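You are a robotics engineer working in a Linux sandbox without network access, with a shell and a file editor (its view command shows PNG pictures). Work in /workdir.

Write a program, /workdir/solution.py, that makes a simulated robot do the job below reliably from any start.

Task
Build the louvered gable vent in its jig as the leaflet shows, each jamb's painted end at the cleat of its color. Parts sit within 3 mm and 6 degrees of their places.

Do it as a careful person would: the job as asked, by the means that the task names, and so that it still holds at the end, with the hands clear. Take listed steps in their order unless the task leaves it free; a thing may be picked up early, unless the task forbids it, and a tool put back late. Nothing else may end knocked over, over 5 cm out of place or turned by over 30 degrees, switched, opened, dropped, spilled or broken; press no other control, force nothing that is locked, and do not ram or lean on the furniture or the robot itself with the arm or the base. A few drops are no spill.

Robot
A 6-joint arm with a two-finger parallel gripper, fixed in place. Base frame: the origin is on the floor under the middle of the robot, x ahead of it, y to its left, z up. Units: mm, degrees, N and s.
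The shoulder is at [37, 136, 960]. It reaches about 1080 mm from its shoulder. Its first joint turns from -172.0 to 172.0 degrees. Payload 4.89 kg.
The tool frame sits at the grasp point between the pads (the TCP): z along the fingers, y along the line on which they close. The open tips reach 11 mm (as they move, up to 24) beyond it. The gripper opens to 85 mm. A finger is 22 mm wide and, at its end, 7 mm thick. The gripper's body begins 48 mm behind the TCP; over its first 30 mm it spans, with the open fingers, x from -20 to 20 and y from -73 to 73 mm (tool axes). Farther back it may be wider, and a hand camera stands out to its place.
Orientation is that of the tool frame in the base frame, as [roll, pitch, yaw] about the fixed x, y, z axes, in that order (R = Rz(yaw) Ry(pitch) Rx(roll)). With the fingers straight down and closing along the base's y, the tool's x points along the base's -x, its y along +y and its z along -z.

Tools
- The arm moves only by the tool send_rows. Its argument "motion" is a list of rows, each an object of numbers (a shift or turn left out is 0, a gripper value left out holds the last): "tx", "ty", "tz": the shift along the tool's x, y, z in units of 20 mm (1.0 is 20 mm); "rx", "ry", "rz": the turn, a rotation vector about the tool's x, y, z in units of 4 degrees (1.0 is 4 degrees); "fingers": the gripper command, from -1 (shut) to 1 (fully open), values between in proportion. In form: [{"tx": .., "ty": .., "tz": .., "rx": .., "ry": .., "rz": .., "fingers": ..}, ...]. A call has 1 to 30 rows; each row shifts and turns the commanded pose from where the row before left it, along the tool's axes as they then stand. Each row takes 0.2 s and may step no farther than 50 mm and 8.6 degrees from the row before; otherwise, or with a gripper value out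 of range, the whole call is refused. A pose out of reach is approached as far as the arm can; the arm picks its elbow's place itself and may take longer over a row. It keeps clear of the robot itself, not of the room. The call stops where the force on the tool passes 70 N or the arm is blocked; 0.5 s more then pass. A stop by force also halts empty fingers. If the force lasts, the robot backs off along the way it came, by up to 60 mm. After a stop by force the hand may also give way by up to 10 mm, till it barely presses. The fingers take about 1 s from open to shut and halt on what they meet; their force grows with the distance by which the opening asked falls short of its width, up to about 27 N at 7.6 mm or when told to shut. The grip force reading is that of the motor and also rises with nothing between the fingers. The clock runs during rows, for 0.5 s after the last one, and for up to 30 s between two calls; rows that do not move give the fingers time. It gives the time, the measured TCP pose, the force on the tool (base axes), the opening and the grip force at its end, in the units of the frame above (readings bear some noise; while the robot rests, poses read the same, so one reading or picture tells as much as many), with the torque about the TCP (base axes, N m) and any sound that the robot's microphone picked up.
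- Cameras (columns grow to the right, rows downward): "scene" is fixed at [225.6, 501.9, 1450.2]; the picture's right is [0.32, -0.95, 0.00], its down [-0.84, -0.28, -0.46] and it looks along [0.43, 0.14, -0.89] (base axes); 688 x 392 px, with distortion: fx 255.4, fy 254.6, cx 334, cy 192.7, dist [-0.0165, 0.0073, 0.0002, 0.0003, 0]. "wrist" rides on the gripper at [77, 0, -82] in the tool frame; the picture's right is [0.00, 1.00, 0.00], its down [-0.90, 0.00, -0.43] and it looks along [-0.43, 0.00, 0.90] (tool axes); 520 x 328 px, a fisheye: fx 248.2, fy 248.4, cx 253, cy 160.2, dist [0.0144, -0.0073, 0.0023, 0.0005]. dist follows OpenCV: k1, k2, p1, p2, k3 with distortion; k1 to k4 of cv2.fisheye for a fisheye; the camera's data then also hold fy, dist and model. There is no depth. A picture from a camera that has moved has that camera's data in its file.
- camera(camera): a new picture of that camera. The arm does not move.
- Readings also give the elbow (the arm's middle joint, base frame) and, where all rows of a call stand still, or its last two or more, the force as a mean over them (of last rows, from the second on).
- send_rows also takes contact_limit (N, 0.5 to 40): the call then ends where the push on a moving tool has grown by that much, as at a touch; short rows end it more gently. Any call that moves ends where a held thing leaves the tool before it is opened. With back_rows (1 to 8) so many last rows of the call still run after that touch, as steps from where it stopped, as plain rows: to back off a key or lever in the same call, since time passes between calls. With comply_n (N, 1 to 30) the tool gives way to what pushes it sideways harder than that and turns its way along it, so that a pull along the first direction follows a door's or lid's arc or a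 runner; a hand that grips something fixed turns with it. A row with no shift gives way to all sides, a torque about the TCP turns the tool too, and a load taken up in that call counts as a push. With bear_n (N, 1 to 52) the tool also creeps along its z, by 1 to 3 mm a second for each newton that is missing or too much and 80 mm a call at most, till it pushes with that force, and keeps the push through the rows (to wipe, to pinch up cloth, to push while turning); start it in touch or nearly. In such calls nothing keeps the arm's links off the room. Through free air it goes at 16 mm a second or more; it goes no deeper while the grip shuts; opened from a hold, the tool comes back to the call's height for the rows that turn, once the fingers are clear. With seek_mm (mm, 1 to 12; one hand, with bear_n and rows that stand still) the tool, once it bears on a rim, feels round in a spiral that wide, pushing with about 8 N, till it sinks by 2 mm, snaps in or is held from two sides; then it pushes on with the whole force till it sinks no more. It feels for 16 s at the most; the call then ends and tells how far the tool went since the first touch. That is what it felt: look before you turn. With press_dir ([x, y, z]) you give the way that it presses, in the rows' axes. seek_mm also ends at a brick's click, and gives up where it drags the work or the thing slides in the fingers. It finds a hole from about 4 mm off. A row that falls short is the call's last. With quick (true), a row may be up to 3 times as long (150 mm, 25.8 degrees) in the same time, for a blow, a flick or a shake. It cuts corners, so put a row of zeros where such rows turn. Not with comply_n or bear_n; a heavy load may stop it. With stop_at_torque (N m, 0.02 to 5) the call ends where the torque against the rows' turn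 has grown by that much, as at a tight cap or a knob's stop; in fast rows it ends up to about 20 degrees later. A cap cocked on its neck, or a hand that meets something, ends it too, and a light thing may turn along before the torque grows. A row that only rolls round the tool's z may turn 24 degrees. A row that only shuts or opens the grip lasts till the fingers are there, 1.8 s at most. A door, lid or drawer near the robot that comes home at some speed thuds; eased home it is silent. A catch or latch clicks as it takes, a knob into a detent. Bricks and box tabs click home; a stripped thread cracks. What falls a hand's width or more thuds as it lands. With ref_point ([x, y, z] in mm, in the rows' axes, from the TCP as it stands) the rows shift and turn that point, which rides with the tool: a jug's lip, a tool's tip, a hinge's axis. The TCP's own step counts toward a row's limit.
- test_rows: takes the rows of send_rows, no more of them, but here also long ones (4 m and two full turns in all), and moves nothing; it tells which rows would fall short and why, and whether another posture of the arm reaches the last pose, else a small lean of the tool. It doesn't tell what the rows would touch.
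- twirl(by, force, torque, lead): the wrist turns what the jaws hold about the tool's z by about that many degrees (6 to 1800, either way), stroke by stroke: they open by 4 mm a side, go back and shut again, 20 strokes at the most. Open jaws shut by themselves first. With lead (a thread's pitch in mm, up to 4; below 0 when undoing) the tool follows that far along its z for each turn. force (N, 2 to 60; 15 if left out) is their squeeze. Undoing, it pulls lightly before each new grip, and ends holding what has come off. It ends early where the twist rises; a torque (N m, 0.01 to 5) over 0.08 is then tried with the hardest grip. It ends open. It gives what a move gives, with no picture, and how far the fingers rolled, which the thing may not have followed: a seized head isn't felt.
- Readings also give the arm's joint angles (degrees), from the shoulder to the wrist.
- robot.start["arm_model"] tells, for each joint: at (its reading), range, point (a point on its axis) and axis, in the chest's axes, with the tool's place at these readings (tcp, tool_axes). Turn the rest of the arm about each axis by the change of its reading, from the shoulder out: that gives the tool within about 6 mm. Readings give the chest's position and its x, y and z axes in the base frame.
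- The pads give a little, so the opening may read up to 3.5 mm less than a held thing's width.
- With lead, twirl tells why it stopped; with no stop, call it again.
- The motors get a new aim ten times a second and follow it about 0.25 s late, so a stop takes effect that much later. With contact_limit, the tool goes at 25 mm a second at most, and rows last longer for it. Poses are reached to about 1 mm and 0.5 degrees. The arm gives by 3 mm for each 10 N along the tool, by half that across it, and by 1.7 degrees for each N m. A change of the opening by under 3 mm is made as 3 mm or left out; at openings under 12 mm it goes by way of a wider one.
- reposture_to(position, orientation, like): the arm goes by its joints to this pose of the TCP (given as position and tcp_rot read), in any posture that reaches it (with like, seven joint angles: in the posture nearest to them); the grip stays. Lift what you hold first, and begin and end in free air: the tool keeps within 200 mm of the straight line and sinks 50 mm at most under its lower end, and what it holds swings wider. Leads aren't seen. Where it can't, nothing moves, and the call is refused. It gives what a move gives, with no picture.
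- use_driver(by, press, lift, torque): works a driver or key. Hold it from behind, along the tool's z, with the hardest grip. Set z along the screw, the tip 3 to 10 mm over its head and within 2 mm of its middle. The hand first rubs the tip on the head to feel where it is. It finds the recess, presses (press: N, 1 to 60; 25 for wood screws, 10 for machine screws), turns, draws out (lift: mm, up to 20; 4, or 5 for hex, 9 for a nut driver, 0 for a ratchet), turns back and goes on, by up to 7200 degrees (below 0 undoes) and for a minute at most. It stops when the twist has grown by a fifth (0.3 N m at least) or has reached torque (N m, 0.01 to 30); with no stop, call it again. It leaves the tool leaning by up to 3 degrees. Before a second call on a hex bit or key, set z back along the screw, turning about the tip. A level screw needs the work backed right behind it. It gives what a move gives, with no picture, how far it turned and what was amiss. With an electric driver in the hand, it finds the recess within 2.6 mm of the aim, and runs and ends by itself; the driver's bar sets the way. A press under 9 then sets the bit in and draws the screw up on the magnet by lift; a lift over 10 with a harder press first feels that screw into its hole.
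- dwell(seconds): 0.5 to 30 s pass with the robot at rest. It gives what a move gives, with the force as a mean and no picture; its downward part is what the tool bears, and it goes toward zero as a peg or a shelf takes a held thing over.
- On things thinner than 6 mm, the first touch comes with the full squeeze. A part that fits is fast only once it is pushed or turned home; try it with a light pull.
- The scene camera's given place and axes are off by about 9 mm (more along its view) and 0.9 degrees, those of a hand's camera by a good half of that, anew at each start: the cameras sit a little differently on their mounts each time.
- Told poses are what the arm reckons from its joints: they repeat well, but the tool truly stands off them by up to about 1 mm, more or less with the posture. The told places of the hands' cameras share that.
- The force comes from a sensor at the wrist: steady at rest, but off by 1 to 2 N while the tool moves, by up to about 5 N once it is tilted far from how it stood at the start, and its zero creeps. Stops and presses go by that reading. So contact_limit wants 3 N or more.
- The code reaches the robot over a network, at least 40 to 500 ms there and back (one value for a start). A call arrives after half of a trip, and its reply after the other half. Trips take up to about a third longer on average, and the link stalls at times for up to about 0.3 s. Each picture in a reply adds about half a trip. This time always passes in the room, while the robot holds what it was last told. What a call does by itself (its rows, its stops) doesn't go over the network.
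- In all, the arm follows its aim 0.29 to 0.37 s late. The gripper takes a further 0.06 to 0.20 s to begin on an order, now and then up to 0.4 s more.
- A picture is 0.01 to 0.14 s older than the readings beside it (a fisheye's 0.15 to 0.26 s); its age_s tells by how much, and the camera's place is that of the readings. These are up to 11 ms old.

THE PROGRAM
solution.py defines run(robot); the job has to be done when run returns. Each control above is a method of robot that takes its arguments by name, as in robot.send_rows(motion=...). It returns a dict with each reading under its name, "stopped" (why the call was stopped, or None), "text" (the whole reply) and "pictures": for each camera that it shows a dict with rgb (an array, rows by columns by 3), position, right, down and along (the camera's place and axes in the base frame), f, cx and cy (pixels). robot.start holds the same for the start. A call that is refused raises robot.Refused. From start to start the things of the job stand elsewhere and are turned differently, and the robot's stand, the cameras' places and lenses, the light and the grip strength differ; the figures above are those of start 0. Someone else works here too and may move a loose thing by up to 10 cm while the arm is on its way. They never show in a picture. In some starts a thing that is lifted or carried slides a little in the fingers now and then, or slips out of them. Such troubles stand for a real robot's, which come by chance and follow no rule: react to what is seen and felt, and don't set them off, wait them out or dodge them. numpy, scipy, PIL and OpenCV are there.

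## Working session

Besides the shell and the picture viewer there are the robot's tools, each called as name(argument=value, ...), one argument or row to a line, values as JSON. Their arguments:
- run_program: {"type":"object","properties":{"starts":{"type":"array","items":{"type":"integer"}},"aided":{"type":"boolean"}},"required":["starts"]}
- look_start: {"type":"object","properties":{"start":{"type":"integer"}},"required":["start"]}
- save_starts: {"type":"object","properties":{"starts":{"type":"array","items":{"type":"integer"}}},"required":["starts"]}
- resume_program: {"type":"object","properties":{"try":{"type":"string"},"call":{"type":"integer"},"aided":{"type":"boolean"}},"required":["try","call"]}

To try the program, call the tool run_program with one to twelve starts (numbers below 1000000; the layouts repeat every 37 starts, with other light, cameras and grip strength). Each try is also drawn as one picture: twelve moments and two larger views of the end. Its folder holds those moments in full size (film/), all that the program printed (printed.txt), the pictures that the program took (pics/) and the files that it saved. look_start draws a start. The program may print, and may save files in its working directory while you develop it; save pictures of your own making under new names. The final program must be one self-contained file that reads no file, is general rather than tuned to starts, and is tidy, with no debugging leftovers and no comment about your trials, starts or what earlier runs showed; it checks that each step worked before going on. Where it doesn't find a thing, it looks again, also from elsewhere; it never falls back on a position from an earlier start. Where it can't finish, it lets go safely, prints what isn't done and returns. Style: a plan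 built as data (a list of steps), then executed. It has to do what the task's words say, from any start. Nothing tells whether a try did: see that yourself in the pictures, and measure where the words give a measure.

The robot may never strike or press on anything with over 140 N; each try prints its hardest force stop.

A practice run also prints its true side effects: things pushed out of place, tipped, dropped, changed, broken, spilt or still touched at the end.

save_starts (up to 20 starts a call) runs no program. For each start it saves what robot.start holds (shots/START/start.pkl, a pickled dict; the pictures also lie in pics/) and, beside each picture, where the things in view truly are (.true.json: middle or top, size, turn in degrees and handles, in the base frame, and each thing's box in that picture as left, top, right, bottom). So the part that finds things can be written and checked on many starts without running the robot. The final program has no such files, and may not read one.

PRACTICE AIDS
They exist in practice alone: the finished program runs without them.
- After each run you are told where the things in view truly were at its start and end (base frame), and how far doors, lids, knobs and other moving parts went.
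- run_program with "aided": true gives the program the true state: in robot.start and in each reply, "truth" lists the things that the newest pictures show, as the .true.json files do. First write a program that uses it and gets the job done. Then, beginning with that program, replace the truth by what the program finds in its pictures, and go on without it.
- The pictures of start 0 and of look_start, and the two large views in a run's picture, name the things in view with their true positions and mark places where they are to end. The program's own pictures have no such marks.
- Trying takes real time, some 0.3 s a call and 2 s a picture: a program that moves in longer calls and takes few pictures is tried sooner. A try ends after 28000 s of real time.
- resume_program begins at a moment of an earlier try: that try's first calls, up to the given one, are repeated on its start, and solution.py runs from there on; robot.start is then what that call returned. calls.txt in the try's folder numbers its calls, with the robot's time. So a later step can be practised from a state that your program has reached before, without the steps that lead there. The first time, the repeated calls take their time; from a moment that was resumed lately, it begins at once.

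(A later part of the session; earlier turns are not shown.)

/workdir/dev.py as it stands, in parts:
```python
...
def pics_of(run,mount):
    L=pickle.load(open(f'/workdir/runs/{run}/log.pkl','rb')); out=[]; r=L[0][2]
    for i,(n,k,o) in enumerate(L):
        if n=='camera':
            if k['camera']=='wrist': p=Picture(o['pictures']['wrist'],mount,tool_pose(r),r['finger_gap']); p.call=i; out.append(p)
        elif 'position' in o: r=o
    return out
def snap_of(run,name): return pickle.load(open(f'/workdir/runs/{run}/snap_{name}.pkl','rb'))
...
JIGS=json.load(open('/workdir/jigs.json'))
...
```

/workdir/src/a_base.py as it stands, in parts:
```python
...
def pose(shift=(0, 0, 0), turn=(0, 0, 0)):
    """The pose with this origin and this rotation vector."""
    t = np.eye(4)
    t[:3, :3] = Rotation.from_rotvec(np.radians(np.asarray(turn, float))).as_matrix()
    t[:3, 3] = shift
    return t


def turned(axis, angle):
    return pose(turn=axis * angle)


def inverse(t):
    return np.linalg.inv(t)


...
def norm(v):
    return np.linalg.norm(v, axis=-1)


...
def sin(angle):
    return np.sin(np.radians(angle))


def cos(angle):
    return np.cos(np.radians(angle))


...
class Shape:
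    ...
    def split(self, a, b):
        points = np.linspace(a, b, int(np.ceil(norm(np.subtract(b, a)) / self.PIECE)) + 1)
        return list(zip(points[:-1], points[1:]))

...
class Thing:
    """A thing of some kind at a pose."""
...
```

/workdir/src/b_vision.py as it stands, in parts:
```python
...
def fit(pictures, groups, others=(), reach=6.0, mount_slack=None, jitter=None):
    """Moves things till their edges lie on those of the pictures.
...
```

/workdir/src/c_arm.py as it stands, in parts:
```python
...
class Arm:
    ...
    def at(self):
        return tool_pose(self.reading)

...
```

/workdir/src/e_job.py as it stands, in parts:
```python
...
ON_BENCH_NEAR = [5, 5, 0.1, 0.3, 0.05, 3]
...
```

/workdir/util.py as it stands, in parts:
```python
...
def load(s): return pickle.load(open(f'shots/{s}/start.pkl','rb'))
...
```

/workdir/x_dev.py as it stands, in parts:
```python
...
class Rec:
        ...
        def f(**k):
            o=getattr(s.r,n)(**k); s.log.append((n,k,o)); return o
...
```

```bash
cd /workdir && cat > t16.py <<'EOF'
from dev import *
seen=set()
for r in sorted(glob.glob('runs/019*')):
    L=pickle.load(open(r+'/log.pkl','rb'))
    for i,(n,k,o) in enumerate(L):
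        if o.get('stopped'):
            key=o['stopped'].split(':',1)[1][:40]
            if key not in seen:
                seen.add(key); print(r,i,o['text'][:900]); print([x for x in o]); print()
EOF
python t16.py; grep -h "^pick" runs/019*/notes.txt | awk '{k=$2; s=($3=="jamb")?$5:$4; print k, s}' | sort -k2 -n | head -12; grep -h stop runs/019*/notes.txt | cut -c1-60 | sed 's/row [0-9]*//' | sort | uniq -c
```

```text
runs/019_start90 33 time: 115.4
position: [360.9, 786.8, 898.1]
tcp_rot: [-179.8, 0.0, 50.6]
force: [-0.3, 0.1, -0.5]
ft_torque: [-0.03, -0.03, -0.02]
finger_gap: 0.0
finger_force: 30.4
joint angles: [59.8, 54.3, 0.0, 45.6, 100.0, 89.8, -170.7]
elbow: [227.1, 301.9, 1208.1]
joints allow a turn about the tool's z of: [340.0, 0.0]
chest position: [-0.1, 0.0, 960.1]
chest axes: [[1.0, 0.0002, 0.0], [-0.0002, 1.0, -0.0001], [0.0, 0.0001, 1.0]]
stopped in row 4: the held thing left the tool; the commanded pose is now the measured one
['stopped', 'text', 'time', 'position', 'tcp_rot', 'force', 'ft_torque', 'finger_gap', 'finger_force', 'joint angles', 'elbow', "joints allow a turn about the tool's z of", 'chest position', 'chest axes', 'stopped in row 4', 'truth', 'pictures']

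runs/019_start91 53 time: 157.3
position: [651.9, 329.0, 815.4]
tcp_rot: [179.9, -0.5, 40.0]
force: [-1.1, -1.4, 0.6]
ft_torque: [0.0, 0.11, 0.0]
finger_gap: 18.0
finger_force: 35.7
joint angles: [17.6, 36.8, 0.0, 91.6, 128.9, 89.9, 157.6]
elbow: [301.2, 84.0, 1299.9]
joints allow a turn about the tool's z of: [10.0, -330.0]
chest position: [-0.0, 0.1, 960.0]
chest axes: [[1.0, 0.0, 0.0], [0.0, 1.0, 0.0], [0.0, 0.0, 1.0]]
stopped in row 8: the force on the tool changed by as much as was asked; the commanded pose now lies on the row's line, as far along as the tool got
['stopped', 'text', 'time', 'position', 'tcp_rot', 'force', 'ft_torque', 'finger_gap', 'finger_force', 'joint angles', 'elbow', "joints allow a turn about the tool's z of", 'chest position', 'chest axes', 'stopped in row 8', 'truth', 'pictures']

rail 0.65
red 0.70
slat 0.72
rail 0.75
rail 0.76
rail 0.77
rail 0.77
rail 0.79
rail 0.79
rail 0.79
slat 0.79
red 0.80
      6    stop stopped in : the force on the tool changed by a
      4    stop stopped in : the held thing left the tool; the 
      4 TROUBLE the arm was stopped (stopped in : the held thin
```

```bash
cd /workdir && cat > t17.py <<'EOF'
from dev import *
rng=np.random.default_rng(0); out={}
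for run in [r.split('/')[1] for r in sorted(glob.glob('runs/019*'))][:8]:
    N=open(f'runs/{run}/notes.txt').read().splitlines()
    sn=sorted(int(f.split('snap_')[1][:-4]) for f in glob.glob(f'runs/{run}/snap_*.pkl'))
    mount=snap_of(run,sn[0])['arm']['mount']; P={p.call:p for p in pics_of(run,mount)}
    for l in N:
        if l.startswith('pick'):
            kind=l.split(' ')[1]+(' jamb' if 'jamb' in l else ''); c0=int(l.split('#')[1])
            d=snap_of(run,max(s for s in sn if s<c0)); T=[Thing(*t[1:]) for t in d['loose']]
            th=min((t for t in T if t.kind==kind),key=lambda t:norm(t.at[:3,3]-P[c0].tool[:3,3])); at=th.at
            for i in range(6):
                a=rng.uniform(0,360); th.at=pose(rng.uniform(15,90)*np.array([cos(a),sin(a),0]))@at@turned(Z,rng.uniform(-10,10)*(i%2))
                out.setdefault(kind[-4:],[]).append(fit([P[c0]],[([th],ON_BENCH_NEAR)],T)[th][0])
for k,v in out.items(): print(k,np.percentile(v,[5,25,50,75,90,95,100]))
EOF
python t17.py
```

```text
jamb [0.15 0.22 0.26 0.32 0.39 0.43 0.78]
rail [0.15 0.21 0.26 0.33 0.48 0.6  0.93]
slat [0.15 0.21 0.26 0.34 0.52 0.7  0.85]
rame [0.18 0.21 0.24 0.28 0.38 0.45 0.61]
```

```bash
cd /workdir && grep -E "^  (low|out|level|mid|lean)" runs/019*/notes.txt | sed 's/runs.019_start//; s/.notes.txt//' | cut -c1-150; python - <<'EOF'
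from dev import *
E={}
for s in range(37):
    J=pose((*JIGS[str(s)][:2],752),Z*JIGS[str(s)][2])
    for t in map(from_truth,json.load(open(f'shots/{s}/pics/000_scene.true.json'))['things']):
        if t: E.setdefault(t.kind,[]).append((inverse(J)@t.at)[:2,3])
for k,v in E.items(): print(k,np.min(v,0).round(),np.max(v,0).round(),len(v))
EOF
```

```text
88:  lean 22 ((0.21 -0.24 -0.41) (0.21 0.36 -0.55)) (1.81 1.31 1.20) (0.06 0.18 -0.21)
89:  level ((-0.38 -0.88 -1.33) (-0.39 0.39 -0.97)) (-0.32 0.40 0.60) (-0.05 0.10 0.02)
89:  mid ((-0.58 -1.01 -1.74) (-0.58 -0.09 -1.03)) (0.61 -0.52 0.50) (0.05 0.12 0.02)
89:  lean 14 ((-0.11 -0.87 -1.30) (-0.11 0.27 -0.96)) (0.76 -0.65 0.30) (0.11 0.13 -0.01)
91:  low ((0.64 1.19 -1.38) (0.63 0.07 0.31)) (0.29 -0.11 -0.20) (0.06 0.09 0.01)
91:  out ((0.57 0.82 -1.79) (0.56 0.05 -0.09)) (0.23 -0.19 -0.40) (0.04 0.05 0.03)
91:  level ((0.55 0.09 -1.39) (0.54 -0.33 -0.04)) (0.51 0.61 -0.10) (0.00 0.05 0.05)
91:  low ((-0.33 0.63 1.78) (-0.33 0.00 0.98)) (-0.94 -0.66 3.20) (-0.07 -0.36 -0.09)
91:  out ((-1.86 0.68 1.96) (-1.87 0.05 0.46)) (3.08 -0.37 2.20) (-0.08 -0.39 -0.05)
91:  level ((-0.98 0.80 3.84) (-0.99 -0.18 1.99)) (-0.68 -1.14 6.90) (-0.09 -0.42 -0.06)
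91:  mid ((-0.49 0.81 1.64) (-0.50 0.18 -0.21)) (-1.26 -0.26 3.20) (-0.06 -0.34 -0.02)
91:  lean 22 ((0.29 0.44 -1.42) (0.29 0.33 -0.36)) (0.15 1.59 -1.59) (-0.01 -0.07 -0.06)
91:  mid ((0.24 0.39 -1.37) (0.23 0.56 -0.41)) (-0.15 0.13 -0.50) (-0.02 0.01 0.00)
92:  low ((0.03 -0.65 1.42) (0.03 -0.38 0.73)) (0.86 -1.99 2.79) (-0.06 0.27 0.23)
92:  out ((-0.77 -0.49 0.60) (-0.78 0.13 -0.09)) (-2.66 -3.29 1.47) (-0.08 0.17 0.23)
92:  level ((0.23 -0.32 2.41) (0.23 -0.41 1.03)) (-0.83 -2.85 3.08) (-0.13 0.35 0.27)
92:  mid ((1.12 -0.31 1.79) (1.12 -0.40 1.10)) (1.22 -3.48 3.98) (-0.21 0.29 0.30)
92:  lean 14 ((0.84 -0.32 0.93) (0.84 -0.06 1.34)) (-0.48 -2.36 4.09) (-0.09 0.01 0.07)
93:  low ((0.06 -0.89 2.97) (0.05 -0.35 0.88)) (1.80 -2.16 2.89) (0.03 0.35 0.16)
93:  out ((-1.26 -0.67 2.24) (-1.28 0.22 -0.20)) (-2.72 -1.64 2.00) (-0.05 0.35 0.17)
93:  level ((-0.03 -1.14 2.93) (-0.06 -0.25 -0.21)) (-0.73 -1.40 2.10) (0.06 0.27 0.09)
93:  mid ((0.03 -1.00 2.82) (0.01 -0.11 0.03)) (1.80 -2.02 2.69) (0.01 0.29 0.11)
93:  level ((-0.37 -0.85 1.33) (-0.38 -0.51 -0.41)) (-0.37 -0.77 -0.30) (0.09 0.05 -0.01)
93:  lean 22 ((0.28 0.79 -0.59) (0.28 0.58 -1.35)) (-0.44 -0.98 0.30) (0.19 -0.08 0.05)
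94:  mid ((-0.48 -0.39 0.22) (-0.48 -0.65 -0.56)) (-0.37 0.61 -2.40) (-0.04 -0.23 -0.10)
94:  mid ((0.01 0.32 0.29) (0.01 0.28 1.43)) (1.05 -0.95 0.09) (0.17 0.13 0.01)
95:  out ((-0.07 0.02 0.97) (-0.07 -0.34 1.02)) (2.39 -0.20 1.10) (0.10 0.10 -0.01)
95:  level ((-0.17 0.18 0.68) (-0.17 -0.18 1.43)) (2.93 0.25 3.20) (-0.01 0.29 0.01)
95:  lean 22 ((-0.10 1.03 -1.36) (-0.10 0.84 -0.38)) (-0.35 -1.74 -0.60) (0.29 -0.04 0.01)
96:  level ((0.55 0.08 3.58) (0.55 -0.04 3.18)) (-0.06 -1.70 6.30) (0.06 -0.06 -0.05)
96:  mid ((0.67 0.07 2.76) (0.67 0.29 3.07)) (-0.61 -0.99 6.50) (0.09 -0.04 -0.01)
96:  lean 22 ((-0.61 -0.63 -0.40) (-0.61 -0.66 -0.01)) (-0.98 0.11 2.30) (0.15 -0.14 -0.00)
96:  level ((-0.70 -0.17 1.09) (-0.70 -0.17 1.73)) (-0.33 -1.05 2.99) (0.01 -0.07 -0.00)
96:  mid ((-0.75 0.26 -0.31) (-0.75 -0.09 0.33)) (-0.79 -1.91 1.69) (-0.01 0.00 -0.01)
96:  lean 20 ((0.22 3.31 8.24) (0.22 4.00 9.35)) (-1.43 -7.82 22.7) (0.19 0.08 0.03)
97:  lean 22 ((0.24 0.20 0.25) (0.24 0.15 0.87)) (-0.16 2.90 0.31) (-0.01 0.09 -0.18)
red jamb [-198. -157.] [-51.  65.] 37
blue jamb [ -1. -88.] [205. 184.] 37
slat [ 233. -178.] [410. 103.] 148
rail [  43. -162.] [413. 280.] 74
frame [-364.  -54.] [-265.  123.] 37
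```

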